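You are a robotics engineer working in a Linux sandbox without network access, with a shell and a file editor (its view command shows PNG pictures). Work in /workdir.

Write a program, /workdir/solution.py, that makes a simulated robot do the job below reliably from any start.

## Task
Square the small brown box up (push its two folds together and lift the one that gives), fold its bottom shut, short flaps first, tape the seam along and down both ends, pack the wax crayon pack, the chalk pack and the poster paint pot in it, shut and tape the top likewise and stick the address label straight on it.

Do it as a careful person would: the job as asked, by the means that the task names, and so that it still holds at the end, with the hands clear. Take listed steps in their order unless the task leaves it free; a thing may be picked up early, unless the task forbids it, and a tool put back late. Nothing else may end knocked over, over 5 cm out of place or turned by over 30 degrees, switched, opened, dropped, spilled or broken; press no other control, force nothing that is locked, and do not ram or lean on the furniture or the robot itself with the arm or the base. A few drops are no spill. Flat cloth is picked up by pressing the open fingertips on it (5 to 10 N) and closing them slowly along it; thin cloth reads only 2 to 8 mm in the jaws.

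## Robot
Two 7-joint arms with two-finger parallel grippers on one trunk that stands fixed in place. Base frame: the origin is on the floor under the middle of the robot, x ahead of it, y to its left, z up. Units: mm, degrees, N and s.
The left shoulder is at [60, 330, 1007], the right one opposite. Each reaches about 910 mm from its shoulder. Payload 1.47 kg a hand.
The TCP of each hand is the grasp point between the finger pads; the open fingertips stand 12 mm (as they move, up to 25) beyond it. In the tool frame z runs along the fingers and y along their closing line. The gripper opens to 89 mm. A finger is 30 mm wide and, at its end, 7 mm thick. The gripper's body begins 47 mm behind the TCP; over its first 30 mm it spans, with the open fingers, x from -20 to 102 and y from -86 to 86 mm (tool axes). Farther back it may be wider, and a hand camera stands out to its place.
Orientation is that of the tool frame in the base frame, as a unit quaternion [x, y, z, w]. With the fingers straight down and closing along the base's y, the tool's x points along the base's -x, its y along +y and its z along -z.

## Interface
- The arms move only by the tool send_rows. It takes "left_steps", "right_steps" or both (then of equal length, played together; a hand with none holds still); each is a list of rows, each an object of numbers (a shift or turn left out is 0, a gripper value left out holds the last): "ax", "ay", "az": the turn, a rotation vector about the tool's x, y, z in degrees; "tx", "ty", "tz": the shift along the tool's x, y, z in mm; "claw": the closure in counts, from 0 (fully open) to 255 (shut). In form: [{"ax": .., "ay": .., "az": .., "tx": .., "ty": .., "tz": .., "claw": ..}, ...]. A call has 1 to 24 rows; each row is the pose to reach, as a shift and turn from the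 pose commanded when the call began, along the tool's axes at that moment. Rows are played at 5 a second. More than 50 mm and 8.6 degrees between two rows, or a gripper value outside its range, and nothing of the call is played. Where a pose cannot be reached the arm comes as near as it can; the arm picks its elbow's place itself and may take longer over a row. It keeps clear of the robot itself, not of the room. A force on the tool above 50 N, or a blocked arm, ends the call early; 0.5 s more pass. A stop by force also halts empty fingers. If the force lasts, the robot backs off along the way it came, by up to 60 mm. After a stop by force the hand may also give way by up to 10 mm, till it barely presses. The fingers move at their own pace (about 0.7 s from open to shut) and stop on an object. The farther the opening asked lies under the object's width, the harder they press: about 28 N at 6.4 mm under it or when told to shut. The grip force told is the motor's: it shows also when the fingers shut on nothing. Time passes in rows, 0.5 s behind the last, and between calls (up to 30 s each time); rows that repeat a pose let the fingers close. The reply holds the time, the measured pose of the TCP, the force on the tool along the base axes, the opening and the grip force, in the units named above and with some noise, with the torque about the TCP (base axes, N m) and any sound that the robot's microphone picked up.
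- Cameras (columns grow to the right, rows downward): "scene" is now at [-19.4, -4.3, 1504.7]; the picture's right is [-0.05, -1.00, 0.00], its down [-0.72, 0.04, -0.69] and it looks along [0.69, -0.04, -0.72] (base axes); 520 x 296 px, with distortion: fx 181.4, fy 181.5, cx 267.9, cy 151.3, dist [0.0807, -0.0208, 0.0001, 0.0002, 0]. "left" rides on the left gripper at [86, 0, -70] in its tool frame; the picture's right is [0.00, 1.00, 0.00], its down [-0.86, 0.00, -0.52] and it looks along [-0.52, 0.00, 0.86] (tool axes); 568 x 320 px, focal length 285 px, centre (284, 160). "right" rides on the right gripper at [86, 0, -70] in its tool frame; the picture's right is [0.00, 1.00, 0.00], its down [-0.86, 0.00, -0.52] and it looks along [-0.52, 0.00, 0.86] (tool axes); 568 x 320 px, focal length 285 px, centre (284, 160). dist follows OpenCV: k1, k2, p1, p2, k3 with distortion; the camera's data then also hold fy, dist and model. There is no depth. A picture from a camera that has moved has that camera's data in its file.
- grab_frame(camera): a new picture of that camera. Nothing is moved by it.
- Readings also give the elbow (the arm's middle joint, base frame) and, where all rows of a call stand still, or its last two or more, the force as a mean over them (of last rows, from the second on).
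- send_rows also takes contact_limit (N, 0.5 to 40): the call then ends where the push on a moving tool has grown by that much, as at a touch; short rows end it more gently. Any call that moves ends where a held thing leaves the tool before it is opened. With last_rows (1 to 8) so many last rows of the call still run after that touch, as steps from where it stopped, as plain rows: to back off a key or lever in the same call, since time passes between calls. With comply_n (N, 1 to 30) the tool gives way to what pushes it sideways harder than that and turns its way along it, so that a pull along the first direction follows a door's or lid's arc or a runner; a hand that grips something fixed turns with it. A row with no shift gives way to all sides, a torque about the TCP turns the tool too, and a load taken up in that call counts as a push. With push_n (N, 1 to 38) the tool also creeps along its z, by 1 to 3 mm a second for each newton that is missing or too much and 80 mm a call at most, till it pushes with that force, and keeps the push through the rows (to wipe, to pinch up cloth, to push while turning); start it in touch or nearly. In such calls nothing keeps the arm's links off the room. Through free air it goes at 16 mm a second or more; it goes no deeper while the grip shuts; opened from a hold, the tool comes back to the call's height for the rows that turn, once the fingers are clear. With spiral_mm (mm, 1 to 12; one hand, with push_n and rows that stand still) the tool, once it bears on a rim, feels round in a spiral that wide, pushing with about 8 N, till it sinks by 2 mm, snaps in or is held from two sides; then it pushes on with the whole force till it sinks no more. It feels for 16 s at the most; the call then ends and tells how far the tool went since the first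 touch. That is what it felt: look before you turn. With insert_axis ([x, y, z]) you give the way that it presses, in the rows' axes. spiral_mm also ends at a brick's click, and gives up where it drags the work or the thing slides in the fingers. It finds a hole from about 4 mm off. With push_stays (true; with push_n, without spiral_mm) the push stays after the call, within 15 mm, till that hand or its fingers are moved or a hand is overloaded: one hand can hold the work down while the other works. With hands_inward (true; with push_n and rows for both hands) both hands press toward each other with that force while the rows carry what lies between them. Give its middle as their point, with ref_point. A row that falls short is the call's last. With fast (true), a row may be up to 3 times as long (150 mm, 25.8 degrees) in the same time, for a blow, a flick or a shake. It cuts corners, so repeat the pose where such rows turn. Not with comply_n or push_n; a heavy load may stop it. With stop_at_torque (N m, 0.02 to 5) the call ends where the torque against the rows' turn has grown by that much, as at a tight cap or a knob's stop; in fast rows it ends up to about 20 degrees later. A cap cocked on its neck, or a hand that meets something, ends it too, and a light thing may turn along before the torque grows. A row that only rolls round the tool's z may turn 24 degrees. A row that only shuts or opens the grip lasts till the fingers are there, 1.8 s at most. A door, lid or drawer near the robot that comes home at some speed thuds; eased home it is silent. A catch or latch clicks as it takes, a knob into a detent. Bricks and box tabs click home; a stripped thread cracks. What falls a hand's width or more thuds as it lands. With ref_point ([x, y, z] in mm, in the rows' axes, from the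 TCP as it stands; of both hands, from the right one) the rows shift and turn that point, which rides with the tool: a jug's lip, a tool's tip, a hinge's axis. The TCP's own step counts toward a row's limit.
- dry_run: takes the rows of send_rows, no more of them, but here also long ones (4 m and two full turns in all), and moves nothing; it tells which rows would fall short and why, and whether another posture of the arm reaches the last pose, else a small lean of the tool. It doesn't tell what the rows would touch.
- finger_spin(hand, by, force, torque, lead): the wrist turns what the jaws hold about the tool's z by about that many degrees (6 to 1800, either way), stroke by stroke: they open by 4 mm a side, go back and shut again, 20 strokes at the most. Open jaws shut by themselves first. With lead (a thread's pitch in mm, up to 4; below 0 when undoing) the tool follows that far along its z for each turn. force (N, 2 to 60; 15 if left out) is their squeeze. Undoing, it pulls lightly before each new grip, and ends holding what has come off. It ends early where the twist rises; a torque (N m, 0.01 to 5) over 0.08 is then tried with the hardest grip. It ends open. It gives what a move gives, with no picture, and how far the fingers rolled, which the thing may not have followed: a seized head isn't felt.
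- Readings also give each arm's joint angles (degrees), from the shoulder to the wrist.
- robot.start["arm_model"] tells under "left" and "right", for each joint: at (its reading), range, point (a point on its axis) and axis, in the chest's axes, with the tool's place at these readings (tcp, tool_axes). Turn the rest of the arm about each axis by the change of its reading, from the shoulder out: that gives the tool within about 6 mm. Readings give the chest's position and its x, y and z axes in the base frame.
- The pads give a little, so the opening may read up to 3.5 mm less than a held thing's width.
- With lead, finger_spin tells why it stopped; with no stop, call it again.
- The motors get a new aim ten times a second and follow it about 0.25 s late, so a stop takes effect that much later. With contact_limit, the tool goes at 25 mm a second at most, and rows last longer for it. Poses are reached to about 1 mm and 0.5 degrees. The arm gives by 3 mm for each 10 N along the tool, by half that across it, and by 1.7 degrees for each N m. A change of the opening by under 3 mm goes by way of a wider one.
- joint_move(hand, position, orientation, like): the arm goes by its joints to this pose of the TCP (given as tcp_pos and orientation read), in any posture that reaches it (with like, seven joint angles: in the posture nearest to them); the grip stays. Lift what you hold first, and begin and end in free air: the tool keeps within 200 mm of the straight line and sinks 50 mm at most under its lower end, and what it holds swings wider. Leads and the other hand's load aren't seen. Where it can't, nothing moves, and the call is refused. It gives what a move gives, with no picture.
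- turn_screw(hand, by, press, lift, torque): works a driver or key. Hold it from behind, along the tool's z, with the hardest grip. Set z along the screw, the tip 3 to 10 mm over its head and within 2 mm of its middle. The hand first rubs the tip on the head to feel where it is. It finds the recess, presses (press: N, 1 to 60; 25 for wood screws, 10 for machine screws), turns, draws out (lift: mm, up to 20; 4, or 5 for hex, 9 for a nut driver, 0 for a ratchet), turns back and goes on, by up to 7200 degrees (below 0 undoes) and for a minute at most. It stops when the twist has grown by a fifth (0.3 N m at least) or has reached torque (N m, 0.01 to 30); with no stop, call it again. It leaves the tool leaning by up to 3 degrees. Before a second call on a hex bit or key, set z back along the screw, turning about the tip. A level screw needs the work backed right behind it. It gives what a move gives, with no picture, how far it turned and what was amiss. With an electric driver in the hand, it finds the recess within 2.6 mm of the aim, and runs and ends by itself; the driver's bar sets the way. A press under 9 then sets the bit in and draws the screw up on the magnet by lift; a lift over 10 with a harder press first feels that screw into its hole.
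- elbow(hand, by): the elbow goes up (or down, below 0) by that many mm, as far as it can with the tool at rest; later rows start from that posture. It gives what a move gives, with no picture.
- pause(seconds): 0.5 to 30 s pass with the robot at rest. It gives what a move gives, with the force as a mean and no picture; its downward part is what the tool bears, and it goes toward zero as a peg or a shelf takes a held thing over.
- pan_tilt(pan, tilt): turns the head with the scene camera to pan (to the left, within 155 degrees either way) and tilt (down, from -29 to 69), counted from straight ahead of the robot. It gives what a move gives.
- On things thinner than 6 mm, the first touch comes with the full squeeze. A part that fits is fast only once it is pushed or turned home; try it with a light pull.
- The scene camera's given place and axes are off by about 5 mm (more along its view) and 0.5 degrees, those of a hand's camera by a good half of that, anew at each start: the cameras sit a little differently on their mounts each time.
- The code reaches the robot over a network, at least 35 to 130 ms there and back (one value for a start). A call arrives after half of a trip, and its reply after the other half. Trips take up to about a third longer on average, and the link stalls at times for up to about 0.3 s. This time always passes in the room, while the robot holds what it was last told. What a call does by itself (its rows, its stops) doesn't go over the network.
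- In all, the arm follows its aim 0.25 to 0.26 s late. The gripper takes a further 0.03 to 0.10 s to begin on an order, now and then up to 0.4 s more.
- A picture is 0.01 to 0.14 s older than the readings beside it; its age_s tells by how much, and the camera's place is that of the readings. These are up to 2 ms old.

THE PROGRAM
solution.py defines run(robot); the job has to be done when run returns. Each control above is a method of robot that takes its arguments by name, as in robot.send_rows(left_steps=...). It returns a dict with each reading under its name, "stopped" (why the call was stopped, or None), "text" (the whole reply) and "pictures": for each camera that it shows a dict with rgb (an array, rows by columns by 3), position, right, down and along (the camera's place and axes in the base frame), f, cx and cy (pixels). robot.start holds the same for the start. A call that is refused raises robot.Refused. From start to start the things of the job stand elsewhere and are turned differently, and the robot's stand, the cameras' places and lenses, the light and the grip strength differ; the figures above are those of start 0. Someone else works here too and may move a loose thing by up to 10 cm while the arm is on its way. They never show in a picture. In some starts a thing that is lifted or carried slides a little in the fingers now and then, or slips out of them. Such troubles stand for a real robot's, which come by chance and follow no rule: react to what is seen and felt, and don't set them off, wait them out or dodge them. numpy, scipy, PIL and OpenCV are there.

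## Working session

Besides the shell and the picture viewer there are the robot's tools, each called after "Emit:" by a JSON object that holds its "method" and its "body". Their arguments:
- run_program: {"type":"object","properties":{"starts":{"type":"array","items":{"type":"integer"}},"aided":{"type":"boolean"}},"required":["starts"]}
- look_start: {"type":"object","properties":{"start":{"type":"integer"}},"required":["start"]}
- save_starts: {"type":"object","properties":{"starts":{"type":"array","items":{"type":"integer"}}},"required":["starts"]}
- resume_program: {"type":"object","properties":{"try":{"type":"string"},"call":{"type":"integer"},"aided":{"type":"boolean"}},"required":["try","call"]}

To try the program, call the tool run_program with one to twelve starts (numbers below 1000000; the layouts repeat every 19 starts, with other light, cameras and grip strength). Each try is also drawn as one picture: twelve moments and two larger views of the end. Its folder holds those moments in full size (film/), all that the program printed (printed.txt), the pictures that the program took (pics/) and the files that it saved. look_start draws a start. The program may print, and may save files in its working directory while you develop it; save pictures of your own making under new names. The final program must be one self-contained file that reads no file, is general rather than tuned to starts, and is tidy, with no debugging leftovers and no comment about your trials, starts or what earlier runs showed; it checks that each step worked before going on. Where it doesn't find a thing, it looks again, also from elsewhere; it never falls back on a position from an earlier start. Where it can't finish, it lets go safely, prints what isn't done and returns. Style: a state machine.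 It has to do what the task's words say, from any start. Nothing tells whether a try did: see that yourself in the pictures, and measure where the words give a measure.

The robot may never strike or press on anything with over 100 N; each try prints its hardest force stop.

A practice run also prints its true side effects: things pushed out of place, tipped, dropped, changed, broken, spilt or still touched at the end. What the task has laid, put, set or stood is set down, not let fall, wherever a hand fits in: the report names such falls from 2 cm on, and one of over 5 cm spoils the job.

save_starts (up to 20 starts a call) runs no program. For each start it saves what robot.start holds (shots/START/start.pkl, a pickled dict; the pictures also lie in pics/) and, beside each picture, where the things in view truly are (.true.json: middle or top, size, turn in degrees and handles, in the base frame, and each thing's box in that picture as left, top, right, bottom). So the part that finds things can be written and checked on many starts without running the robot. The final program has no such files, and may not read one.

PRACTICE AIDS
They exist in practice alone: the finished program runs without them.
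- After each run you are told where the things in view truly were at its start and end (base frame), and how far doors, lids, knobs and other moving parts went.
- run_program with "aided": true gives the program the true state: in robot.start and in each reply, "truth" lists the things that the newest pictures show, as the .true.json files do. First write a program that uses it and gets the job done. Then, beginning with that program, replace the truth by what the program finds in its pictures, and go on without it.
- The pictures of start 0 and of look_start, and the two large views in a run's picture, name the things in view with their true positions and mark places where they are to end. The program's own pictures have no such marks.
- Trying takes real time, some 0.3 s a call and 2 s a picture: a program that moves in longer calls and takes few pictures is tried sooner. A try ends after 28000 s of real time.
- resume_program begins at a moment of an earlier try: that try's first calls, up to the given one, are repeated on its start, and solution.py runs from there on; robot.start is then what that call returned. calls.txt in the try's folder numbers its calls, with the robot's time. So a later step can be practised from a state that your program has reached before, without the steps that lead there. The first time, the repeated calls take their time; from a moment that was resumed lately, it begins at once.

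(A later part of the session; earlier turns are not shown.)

View /workdir/m.png

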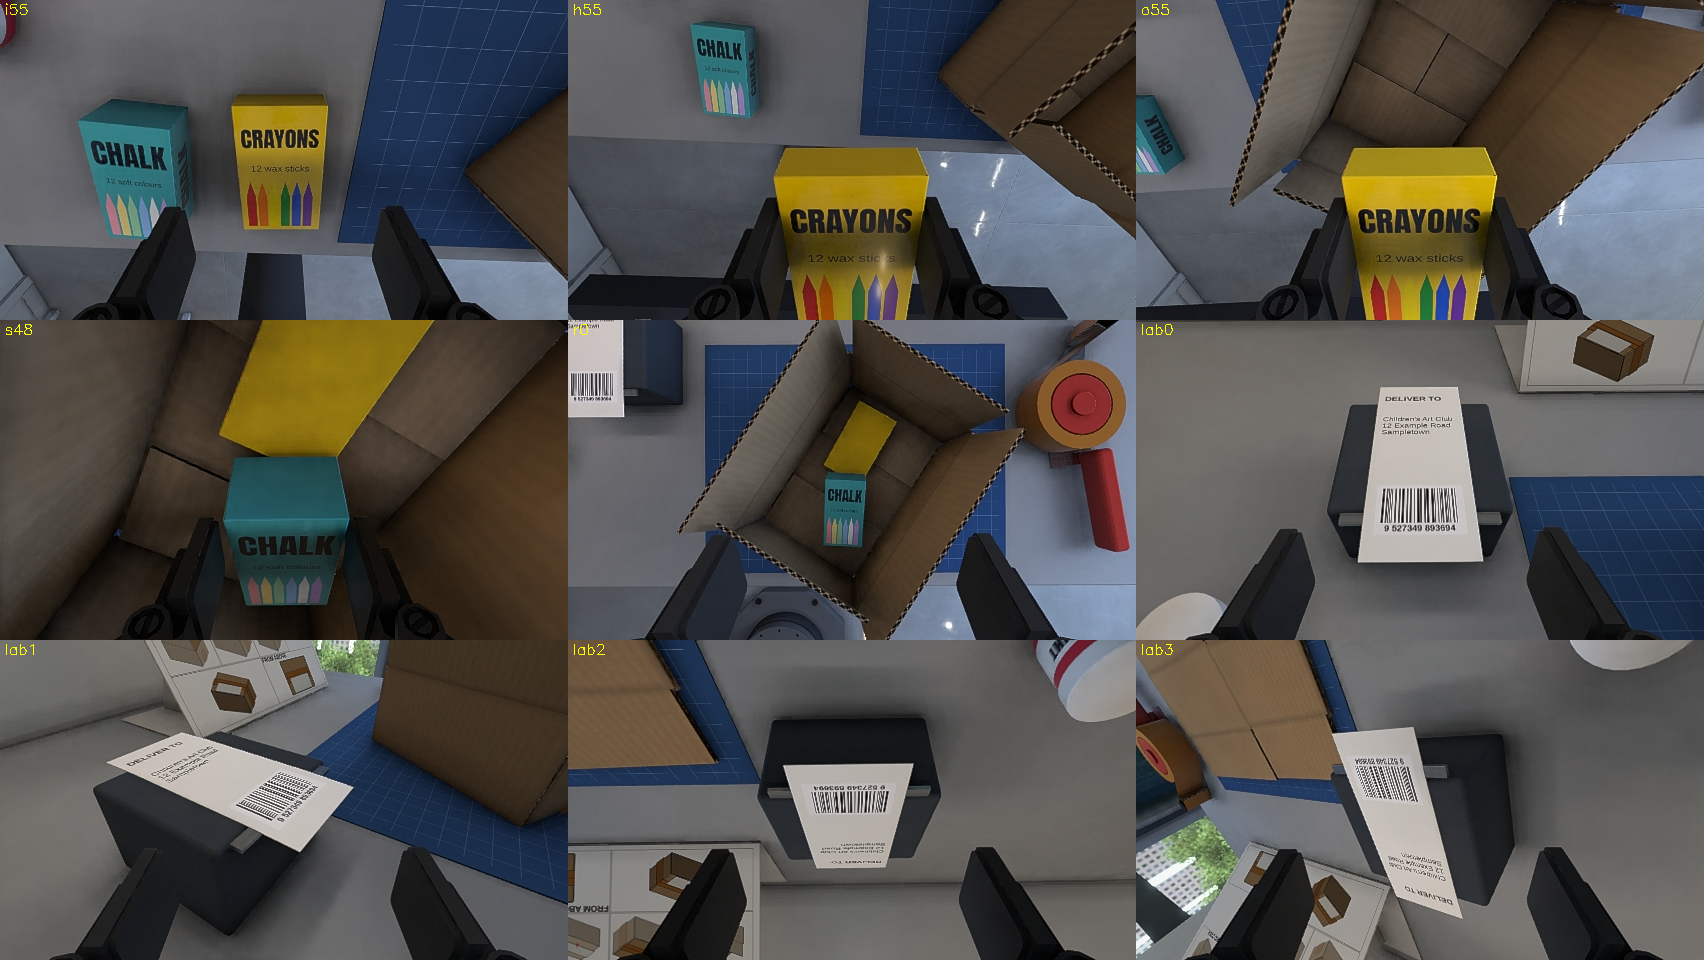

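```bash
cd /workdir && ls && ls dev && cat dev/explore_lib.py
```

```text
all_scene.png
dev
m.png
m2.png
pics
runs
shots
solution.py
start0
e1.py
e10.py
e11.py
e12.py
e13.py
e14.py
e15.py
e16.py
e17.py
e18.py
e19.py
e2.py
e20.py
e21.py
e22.py
e23.py
e3.py
e4.py
e5.py
e6.py
e7.py
e8.py
e9.py
explore_lib.py
g.py
hand.py
ikscan.py
kin.py
mont.py
tab.py
vis.py
import numpy as np, cv2, pickle, time
from scipy.spatial.transform import Rotation as Rot, Slerp
np.set_printoptions(precision=1, suppress=True, linewidth=160)
def unit(v):
    v=np.asarray(v,float); return v/np.linalg.norm(v)
def rot(axis,deg): return Rot.from_rotvec(unit(axis)*np.radians(deg)).as_matrix()
X,Y,Z=np.eye(3)
def frame(z,y=None,x=None):
    z=unit(z)
    if y is not None:
        y=unit(np.asarray(y,float)-z*np.dot(y,z)); x=np.cross(y,z)
    else:
        x=unit(np.asarray(x,float)-z*np.dot(x,z)); y=np.cross(z,x)
    return np.column_stack([x,y,z])
DOWN=frame(-Z,Y)
class Bot:
    def __init__(s,robot):
        s.r=robot; s.last=robot.start; s.cmd={}
        for h in('left','right'): s.cmd[h]=s.meas(h)
        s.n=0
    def meas(s,h):
        return np.array(s.last[h+'_tcp_pos'],float),Rot.from_quat(s.last[h+'_orientation']).as_matrix()
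    def force(s,h): return np.array(s.last[h+'_contact_force'])
    def take(s,r):
        s.last={**s.last,**r}; return r
    def rows(s,h,poses,claw=None):
        p0,R0=s.cmd[h]; out=[]
        for i,(p,R) in enumerate(poses):
            t=R0.T@(p-p0); a=Rot.from_matrix(R0.T@R).as_rotvec(degrees=True)
            d=dict(tx=t[0],ty=t[1],tz=t[2],ax=a[0],ay=a[1],az=a[2])
            d={k:float(v) for k,v in d.items()}
            if claw is not None: d['claw']=claw
            out.append(d)
        return out
    def play(s,paths,claw={},**kw):
        n=len(next(iter(paths.values())))
        for i in range(0,n,24):
            a={h+'_steps':s.rows(h,P[i:i+24],claw.get(h)) for h,P in paths.items()}
            r=s.take(s.r.send_rows(**a,**kw))
            for h,P in paths.items():
                s.cmd[h]=P[i:i+24][-1]
                if r['stopped'] or np.linalg.norm(s.meas(h)[0]-s.cmd[h][0])>12 or 'push_n' in kw or 'comply_n' in kw: s.cmd[h]=s.meas(h)
                if np.linalg.norm(s.meas(h)[0]-P[i:i+24][-1][0])>25 and not r['stopped']: print('SHORT',h,[l for l in r['text'].split('\n') if 'row' in l]); return r
            if r['stopped']:
                print('STOP',r['stopped'][:175]) if 'as much as' not in r['stopped'] else 0; return r
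        return r
    def go(s,step=45,turn=8,claw={},**kw):
        goals={h:kw.pop(h) for h in('left','right') if h in kw}
        n=1
        for h,(p,R) in goals.items():
            p0,R0=s.cmd[h]
            n=max(n,int(np.ceil(np.linalg.norm(p-p0)/step)),int(np.ceil(Rot.from_matrix(R0.T@R).magnitude()*57.3/turn)))
        paths={}
        for h,(p,R) in goals.items():
            p0,R0=s.cmd[h]; rv=Rot.from_matrix(R0.T@R).as_rotvec()
            paths[h]=[(p0+(np.asarray(p,float)-p0)*k/n,R0@Rot.from_rotvec(rv*k/n).as_matrix()) for k in range(1,n+1)]
        return s.play(paths,claw,**kw)
    def grip(s,**claw):
        return s.play({h:[s.cmd[h]] for h in claw},claw)
    def snap(s,cam,name=None):
        r=s.take(s.r.grab_frame(camera=cam)); p=r['pictures'][cam]
        if name:
            cv2.imwrite(f'{name}.png',p['rgb'][:,:,::-1]); pickle.dump({'pic':p,'truth':r.get('truth'),'r':{k:v for k,v in r.items() if k not in('pictures','truth')}},open(f'{name}.pkl','wb'))
        return p
    def state(s,tag=''):
        print(tag,'t=%.1f'%s.last['clock'],*[f"| {h[0]} {s.meas(h)[0]} F{s.force(h)} w{s.last[h+'_gripper_width']} g{s.last[h+'_gripper_force']}" for h in('left','right')])
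CAM=np.array([86.,0,-70]); CAMR=np.column_stack([[0,1,0],[-.856,0,-.517],[-.517,0,.856]])
def cam_pose(eye,target,right):
    a=unit(np.asarray(target,float)-eye); r=unit(np.asarray(right,float)-a*np.dot(right,a)); C=np.column_stack([r,np.cross(a,r),a])
    R=Rot.from_matrix(C@CAMR.T).as_matrix()
    return np.asarray(eye,float)-R@CAM,R
def things(r):
    t=r.get('truth'); 
    if isinstance(t,dict): t=t.get('things',t)
    return {a['name']:a for a in t}
def jmove(b,h,p,R,like=None):
    kw={} if like is None else {'like':[float(a) for a in like]}
    r=b.take(b.r.joint_move(hand=h,position=[float(a) for a in p],orientation=[float(a) for a in Rot.from_matrix(R).as_quat()],**kw))
    b.cmd[h]=b.meas(h); return r
OUT=frame(-Z,-Y)
def lean(az,tilt,roll=0):
    """fingers down, leaned by tilt toward azimuth az, camera outward, then rolled"""
    return rot(Z,az)@rot(Y,-tilt)@OUT@rot(Z,roll)
def boxstate(r):
    T=things(r); o=[]
    for n,t in T.items():
        if n=='small brown box': o.append(f"box{t['centre']} yaw{t['yaw']} tilt{t['tilt']}")
        elif 'now' in t: o.append(''.join(w[0] for w in n.split()[3:]).replace('f','F',1) if 0 else ' '.join(w[:2] for w in n.split()[3:])+'=%.0f'%t['now'])
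    return '; '.join(o)
def tip(p,R,d=25): return (np.asarray(p,float)-R[:,2]*d,R)
def gunstate(r):
    T=things(r)
    return [ {k:v for k,v in t.items() if k not in('box','foot_top_z')} for n,t in T.items() if 'tape' in n]
def wrench(b,h):
    r=b.take(b.r.pause(seconds=1)); print('   F',b.force(h),'T',r[h+'_torque'],'w',r[h+'_gripper_width'],r[h+'_gripper_force'])
def smooth(b,h,p,R,step=20,turn=5,**kw):
    p0,R0=b.cmd[h]; rv=Rot.from_matrix(R0.T@R).as_rotvec(); p=np.asarray(p,float)
    n=max(2,int(np.ceil(1.57*max(np.linalg.norm(p-p0)/step,np.linalg.norm(rv)*57.3/turn))))
    s=(1-np.cos(np.pi*np.arange(1,n+1)/n))/2
    return b.play({h:[(p0+(p-p0)*k,R0@Rot.from_rotvec(rv*k).as_matrix()) for k in s]},**kw)
GU=-178
def gp(c,az,th):
    zt=rot(Z,az)@X; w=-zt; u0=-Z; v0=np.cross(w,u0)
    t=np.radians(th); u=u0*np.cos(t)+v0*np.sin(t); v=np.cross(w,u)
    return np.asarray(c,float)+(GU*u+33*v), np.column_stack([u,-v,-w])
def gs(b):
    print('   gun',[(t['centre'],t['yaw'],t['tilt'],t.get('handles')) for t in gunstate(b.last)],'T',b.last['right_torque'], [l for l in b.last['text'].split('\n') if 'sound' in l or 'hear' in l])
def pickgun(b,roller,yaw):
    Rg=rot(Z,yaw)@OUT
    u,v=rot(Z,yaw)@X,rot(Z,yaw)@Y
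    g=np.array(roller)+GU*u+33*v
    jmove(b,'right',g+[0,0,150],Rg,[0,0,0,90,0,90,0])
    b.grip(right=140)
    b.go(right=(g+[0,0,1],Rg),step=20); b.state('down')
    b.grip(right=255)
    smooth(b,'right',g+[0,0,70],rot(u,15)@Rg,10,3); b.state(); b.snap('right','a1'); gs(b)
    smooth(b,'right',[660,-380,960],rot(u,70)@Rg,25,6); b.state(); gs(b)
def claw_of(w): return float(np.clip(255*(1-w/89.),0,255))
def dual(b,pts,step=10,**kw):
    """pts: list of dict hand->(p,R); densified"""
    paths={h:[] for h in pts[0]}; cur={h:b.cmd[h] for h in paths}
    for g in pts:
        n=1
        for h,(p,R) in g.items():
            n=max(n,int(np.ceil(np.linalg.norm(p-cur[h][0])/step)),int(np.ceil(Rot.from_matrix(cur[h][1].T@R).magnitude()*57.3/6)))
        for h,(p,R) in g.items():
            p0,R0=cur[h]; rv=Rot.from_matrix(R0.T@R).as_rotvec()
            paths[h]+=[(p0+(p-p0)*k/n,R0@Rot.from_rotvec(rv*k/n).as_matrix()) for k in range(1,n+1)]
            cur[h]=(np.asarray(p,float),R)
    return b.play(paths,**kw)
def rep(b,tag=''):
    b.state(tag); print('     ',boxstate(b.last))
def bs(r):
    T=things(r); o=[]
    t=T.get('small brown box')
    if t: o.append(f"box{[round(a) for a in t['centre']]} y{t['yaw']:.0f} t{t['tilt']}")
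    for n,t in sorted(T.items()):
        if 'now' in t and ('flap' in n and abs(t['now'])>1.5 or n.endswith('right wall') or (n.endswith('left wall') and 'small brown box right wall' not in T)): o.append(''.join(w[0] for w in n.split()[3:5])+'=%.0f'%t['now'])
    return ' '.join(o)
def rep(b,tag='',hands='lr'):
    f=lambda v:' '.join('%.0f'%a for a in v)
    print(tag,'t%.0f'%b.last['clock'],*[f"|{h[0]} {f(b.meas(h)[0])} F {f(b.force(h))} w{b.last[h+'_gripper_width']:.0f}" for h in('left','right') if h[0] in hands],'|',bs(b.last))
def J(b,h): return np.round(b.last[h+'_joint angles']).astype(int)
def bendpose(A,th,s=140,roll=None,pre=0):
    t=np.radians(th); d=np.array([s+150*np.cos(t),150*np.sin(t)+1.75])
    full=np.degrees(np.arctan2(*d)); r=full if roll is None else roll
    M=rot(X,-r); return np.asarray(A,float)+M@np.array([0,-d[0],d[1]])-[0,0,pre], M@np.column_stack([-Y,-Z,X])
def touchpose(R,pt,n,w=13):
    """TCP such that the fingertip corner furthest along n lies at pt (side offset kept central)"""
    k=R.T@n; c=np.array([15*np.tanh(k[0]*12),w/2*np.tanh(k[1]*12),26.])
    return np.asarray(pt,float)-R@c,R
def flappose(R,hinge,d,phi,r,w=13):
    t=np.radians(phi); along=d*np.sin(t)+Z*np.cos(t); n=d*np.cos(t)-Z*np.sin(t)
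    return touchpose(R,hinge+r*along-1.75*n,n,w)
def az(a): return rot(Z,a)@X
def tool(L,along,across,roll=0):
    """fingers down, wrist displaced by angles toward L and toward L turned -90; camera toward -L (then rolled)"""
    N=rot(Z,-90)@L
    z=-unit(Z+np.tan(np.radians(along))*L+np.tan(np.radians(across))*N)
    return frame(z,x=-L)@rot(Z,roll)
def boxframe(b):
    b.snap('scene'); T=things(b.last); t=T['small brown box']; L=az(t['yaw']+180); N=rot(Z,-90)@L
    c=np.array(t['centre'])
    if 'small brown box inside' in T and (np.array(T['small brown box inside']['top'])-c)@N<0: N=-N
    C=c+76.75*N; C[2]=c[2]+50.7
    return C,L,rot(Z,-90)@L
def rollpose(C,L,S,phi,back=0,dip=20,r=50,inset=14):
    """pinch of the long flap on side S (unit, from the seam outward) at its end L"""
    t=np.radians(phi); up=Z*np.cos(t)-S*np.sin(t); d=np.radians(dip)
    z=-L*np.cos(d)-up*np.sin(d)
    return C+76.75*S+r*up+(110-inset)*L-back*z, frame(z,x=up)
def snd(b): return [l for l in b.last['text'].split('\n') if 'sound' in l or 'hear' in l or 'microphone' in l]
def push(b,h,n,axis,**kw):
    R=b.cmd[h][1]
    return b.play({h:[b.cmd[h]]*kw.pop('rows',6)},push_n=n,insert_axis=[float(a) for a in R.T@axis],**kw)
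def putgun(b,roller,yaw):
    Rg=rot(Z,yaw)@OUT; u,v=rot(Z,yaw)@X,rot(Z,yaw)@Y; g=np.array(roller)+GU*u+33*v
    R0=b.cmd['right'][1]; smooth(b,'right',[600,-420,1080],R0@Rot.from_rotvec(.55*Rot.from_matrix(R0.T@Rg).as_rotvec()).as_matrix(),35,7); print(J(b,'right'))
    smooth(b,'right',g+[0,0,70],rot(u,15)@Rg,25,6)
    smooth(b,'right',g+[0,0,8],Rg,10,3)
    b.go(right=(g-[0,0,10],Rg),step=5,contact_limit=6); rep(b,'gun down','r'); gs(b)
    b.grip(right=140); b.go(right=(g+[0,0,200],Rg)); b.snap('right'); gs(b)
def up(b,h,d): b.go(**{h:(b.cmd[h][0]+d*Z,b.cmd[h][1])},step=25)
```

```bash
cd /workdir && for f in e9 e10 e11 e12 e13 e14 e16; do echo "#### $f"; cat dev/$f.py; done
```

```text
#### e9
def run(robot):
    b=Bot(robot)
    RL=rot(Y,-28)@rot(X,-10)@OUT; RR=rot(X,-9)@rot(Z,-90)@OUT
    jmove(b,'left',[550,50,980],RL,[0,0,0,90,0,90,0])
    jmove(b,'right',[600,-460,980],RR,[0,0,0,90,0,90,0])
    b.grip(left=255,right=255)
    b.snap('scene')
    Q=lambda p:(np.asarray(p,float)-RR@np.array([-15,0,26.]),RR)
    b.go(left=tip([678,-58,780],RL),right=Q([665,-458,780])); rep(b)
    b.go(left=tip([678,-58,720],RL),contact_limit=3); rep(b,'ltouch')
    b.go(right=Q([665,-458,720]),contact_limit=3); rep(b,'rtouch')
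    pl=b.cmd['left'][0]+[0,0,.5]; pr=b.cmd['right'][0]+[0,0,1.5]
    b.go(left=(pl+[0,-12,0],RL),right=(pr,RR)); rep(b,'lin')
    pl=b.cmd['left'][0]
    b.go(right=(pr+[0,40,0],RR),contact_limit=3); rep(b,'rin'); p0=b.cmd['right'][0]
    b.go(right=(p0+[0,26,0],RR),step=8); rep(b,'comp'); b.snap('right','r0')
    for a,m in [(2,30),(4,32),(8,32),(12,30)]:
        t=np.radians(a)
        dual(b,[dict(right=(p0+[0,150*(1-np.cos(t))+m,150*np.sin(t)],RR))]); rep(b,a)
    if things(b.last)['small brown box right wall']['now']<4: return
    for a,m in [(20,18),(30,14),(45,11),(60,11),(75,11),(90,11)]:
        t=np.radians(a)
        dual(b,[dict(right=(p0+[0,150*(1-np.cos(t))+m,150*np.sin(t)-3],RR))]); rep(b,a)
        if a in(30,75): b.snap('scene'); b.snap('right','r%d'%a)
    for a,m in [(75,0),(60,-10),(45,-20),(35,-30)]:
        t=np.radians(a)
        dual(b,[dict(right=(p0+[0,150*(1-np.cos(t))+m,150*np.sin(t)+5],RR))]); rep(b,a)
    b.go(right=(b.cmd['right'][0]+[0,-20,100],RR),left=(pl+[-20,20,150],RL),step=20); rep(b)
    b.snap('scene'); rep(b)
#### e10
def run(robot):
    b=Bot(robot)
    b.go(left=(np.array([450,250,1050.]),b.cmd['left'][1]))
    A=np.array([582,-84+2,735.5])
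    p,R=bendpose(A,49.2,roll=0)
    b.go(right=(np.array([560,-400,1000.]),b.cmd['right'][1]))
    jmove(b,'right',p+[-110,0,60],R,[0,0,0,60,0,0,90]); print(J(b,'right'))
    b.grip(right=claw_of(55))
    b.go(right=(p+[-110,0,0],R)); print(J(b,'right')); b.snap('right','p0'); b.snap('scene')
    b.go(right=(p,R),step=25); rep(b,'in','r'); print(J(b,'right'))
    b.grip(right=255); rep(b,'pinch','r')
    A2=np.array([582,-200,736.5])
    dual(b,[dict(right=bendpose(A+(A2-A)*k+[0,0,2],49.2,roll=64.3*k)) for k in np.linspace(0,1,9)[1:]],step=25); rep(b,'rolled','r'); print(J(b,'right'))
    for a in[60,75,90,105,120,135,150]:
        dual(b,[dict(right=bendpose(A2,a,pre=2))],step=12); rep(b,a,'r'); print('   T',b.last['right_torque'])
    b.snap('scene'); b.snap('right','p1')
    for a in[135,120,105,90,75,60]:
        dual(b,[dict(right=bendpose(A2,a,pre=1))],step=12); rep(b,a,'r')
#### e11
def run(robot):
    b=Bot(robot); b.snap('scene')
    A2=np.array([582,-200,736.5])
    b.take(robot.pause(seconds=20)); rep(b,'held','r')
    dual(b,[dict(right=bendpose(A2,a,pre=1)) for a in(120,105,90,75,60)],step=15); rep(b,'back','r')
    b.take(robot.pause(seconds=5)); rep(b,'wait','r')
    R0=np.column_stack([-Y,-Z,X])
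    goal=np.array([640,-230,0])+rot(Z,60)@np.array([77,-30,0])+[0,0,732+253-36]
    pts=[]
    p0=b.cmd['right'][0]
    for k in np.linspace(0,1,10)[1:]:
        R=rot(Z,60*k)@rot(Y,90*k)@rot(X,-58*(1-k))@R0
        pts.append(dict(right=(p0+(goal-p0)*k+[0,0,20*k+60*np.sin(np.pi*k)],R)))
    dual(b,pts,step=20); rep(b,'up','r'); print(J(b,'right'))
    b.go(right=(goal-[0,0,10],b.cmd['right'][1]),contact_limit=3); rep(b,'down','r')
    b.grip(right=claw_of(40)); rep(b,'open','r')
    b.go(right=(b.cmd['right'][0]+[0,0,120],b.cmd['right'][1])); b.snap('scene'); b.snap('right','s0'); rep(b,'off','r')
    for n,t in things(b.last).items():
        if 'box' in n: print(n[15:],{k:v for k,v in t.items() if k in('centre','pivot','axis','now')})
#### e12
def run(robot):
    b=Bot(robot); b.snap('scene')
    HA=np.array([729,-282,905.]); HB=np.array([536,-169,905.]); d=az(-33)
    RL=lean(-33,25); RR=rot(Z,-33)@rot(Y,-22)@OUT
    b.grip(right=255,left=255)
    pa=flappose(RR,HA,-d,-12,60); pb=flappose(RL,HB,d,-12,60)
    b.go(right=(np.array([660,-260,1060.]),RR)); rep(b,'r'); print(J(b,'right'))
    b.go(right=(pa[0]+[0,0,45],RR),left=(pb[0]+[-60,60,80],RL)); rep(b,'pre')
    b.go(right=pa,left=pb); rep(b,'pre'); b.snap('scene'); b.snap('left','l0'); b.snap('right','r0')
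    for phi,r in[(10,60),(30,58),(60,55),(90,52),(110,50),(128,50)]:
        dual(b,[dict(right=flappose(RR,HA,-d,phi,r),left=flappose(RL,HB,d,phi,r))],step=8,contact_limit=20); rep(b,phi)
    b.snap('scene'); b.snap('left','l1'); b.snap('right','r1')
    for phi,r in[(110,50),(90,52),(60,55),(30,58)]:
        dual(b,[dict(right=flappose(RR,HA,-d,phi,r),left=flappose(RL,HB,d,phi,r))],step=8); rep(b,phi)
    b.go(right=(b.cmd['right'][0]+[-30,0,60],RR),left=(b.cmd['left'][0]+[-60,60,80],RL)); b.snap('scene'); b.snap('left','l2'); rep(b,'off')
#### e13
C=np.array([633,-227,909.]); L=az(148); N=az(58)
RL=tool(L,30,35); RR=tool(L,0,-35)
def run(robot):
    b=Bot(robot); b.snap('scene')
    b.go(left=(np.array([430,50,1080.]),RL))
    HA=np.array([728,-286,905.]); R1=rot(Z,-32)@rot(Y,-10)@OUT
    b.go(right=flappose(R1,HA,L,40,58)); rep(b,'r')
    for phi,r in[(62,55),(90,52),(120,48),(146,48)]:
        dual(b,[dict(right=flappose(R1,HA,L,phi,r))],step=12); rep(b,phi,'r')
    dual(b,[dict(right=flappose(R1,HA,L,phi,r)) for phi,r in[(120,48),(90,50),(60,70)]],step=15); rep(b,'back','r')
    b.go(right=(b.cmd['right'][0]+[-30,-20,80],R1))
    HL=C+76.75*N; HR=C-76.75*N
    pl=flappose(RL,HL,-N,-14,62); pr=flappose(RR,HR,N,-14,62)
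    b.go(right=(pr[0]+[0,0,60],RR)); b.go(left=(pl[0]+[0,0,60],RL),right=pr); b.go(left=pl); rep(b,'pre'); print(J(b,'left'),J(b,'right'))
    for phi,r in[(10,62),(30,60),(60,57),(80,55),(93,55)]:
        dual(b,[dict(right=flappose(RR,HR,N,phi,r),left=flappose(RL,HL,-N,phi,r))],step=8); rep(b,phi)
    b.snap('scene'); b.snap('left','l1')
    dual(b,[dict(right=flappose(RR,HR,N,phi,r),left=flappose(RL,HL,-N,phi,r)) for phi,r in[(60,57),(30,60),(10,70)]],step=12); rep(b,'back')
    b.go(right=(b.cmd['right'][0]+[-20,-40,60],RR),left=(b.cmd['left'][0]+[-60,60,80],RL)); b.snap('scene'); rep(b,'off')
    b.go(right=(np.array([560,-500,1020.]),OUT))
    b.grip(right=140)
    pickgun(b,[854,-575.3,759],10)
    b.snap('scene'); rep(b)
#### e14
def run(robot):
    b=Bot(robot); C,L,N=boxframe(b); print(C,L); rep(b)
    RH=frame(-Z,x=-N); RL=tool(L,30,35); RR=tool(L,0,-35)
    hold=C-36*N+[0,0,13-4-10]
    b.go(right=(b.cmd['right'][0]*[1,1,0]+[0,0,1030],b.cmd['right'][1]))
    b.go(right=(hold+[0,0,120],RH),claw={'right':0}); print(J(b,'right'))
    b.go(right=(hold,RH),step=20,contact_limit=15); rep(b,'hold')
    C,L,N=boxframe(b); HL=C+76.75*N+50*L; HR=C-76.75*N
    pl=flappose(RL,HL,-N,-14,62)
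    b.go(left=(pl[0]+[0,0,60],RL)); b.go(left=pl); rep(b,'pre')
    for phi,r in[(10,62),(30,60),(60,55),(80,50),(96,48)]:
        dual(b,[dict(left=flappose(RL,HL,-N,phi,r))],step=8,contact_limit=20); rep(b,phi)
    b.snap('scene'); b.snap('left','l1')
    b.go(right=(hold+[0,0,110]-10*N,RH),step=20); rep(b,'rup')
    pr=flappose(RR,HR,N,-14,62)
    b.go(right=(pr[0]+[0,0,50],RR),claw={'right':255}); b.go(right=pr); rep(b,'pre')
    for phi,r in[(30,60),(60,55),(80,50),(96,48)]:
        dual(b,[dict(right=flappose(RR,HR,N,phi,r))],step=8,contact_limit=20); rep(b,phi)
    b.snap('scene'); b.snap('left','l2')
    dual(b,[dict(right=flappose(RR,HR,N,phi,r),left=flappose(RL,HL,-N,phi,r)) for phi,r in[(60,52),(30,60),(10,70)]],step=12); rep(b,'back')
    b.go(right=(b.cmd['right'][0]+[-20,-40,60],RR),left=(b.cmd['left'][0]+[-60,60,80],RL)); b.snap('scene'); rep(b,'off')
    b.go(right=(np.array([560,-500,1020.]),OUT))
    b.grip(right=140)
    pickgun(b,[854,-575.3,759],10)
    b.snap('scene'); rep(b)
#### e16
def run(robot):
    b=Bot(robot); C,L,N=boxframe(b); print(C,L); rep(b)
    for S in(N,-N):
        b.go(left=rollpose(C,L,S,0,70),claw={'left':claw_of(45)})
        b.go(left=rollpose(C,L,S,0),step=25); b.grip(left=255); rep(b,'pinch','l')
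        dual(b,[dict(left=rollpose(C,L,S,phi)) for phi in(15,30,50,70)],step=8); rep(b,70,'l')
        if S is N:
            p,R=b.cmd['right']; b.go(right=(p+[0,0,110]-10*N,R),step=20); rep(b,'rup','l')
            b.go(right=(np.array([560,-500,1020.]),OUT))
        dual(b,[dict(left=rollpose(C,L,S,phi)) for phi in(55,36)],step=10); rep(b,'back','l')
        b.grip(left=claw_of(22)); rep(b,'open','l'); b.go(left=rollpose(C,L,S,36,70),step=25); rep(b,'off','l')
        C,L,N2=boxframe(b)
    N=N2
    RP=tool(L,40,0); P=C+75*L
    b.go(left=tip(P+[0,0,130],RP,13),claw={'left':0})
    b.grip(right=140)
    pickgun(b,[854,-575.3,759],10)
    for h in(50,30,15,9):
        b.go(left=tip(P+[0,0,h],RP,13),step=10); rep(b,h,'l')
    b.snap('left','l2'); b.snap('scene'); rep(b); print(boxframe(b))
```

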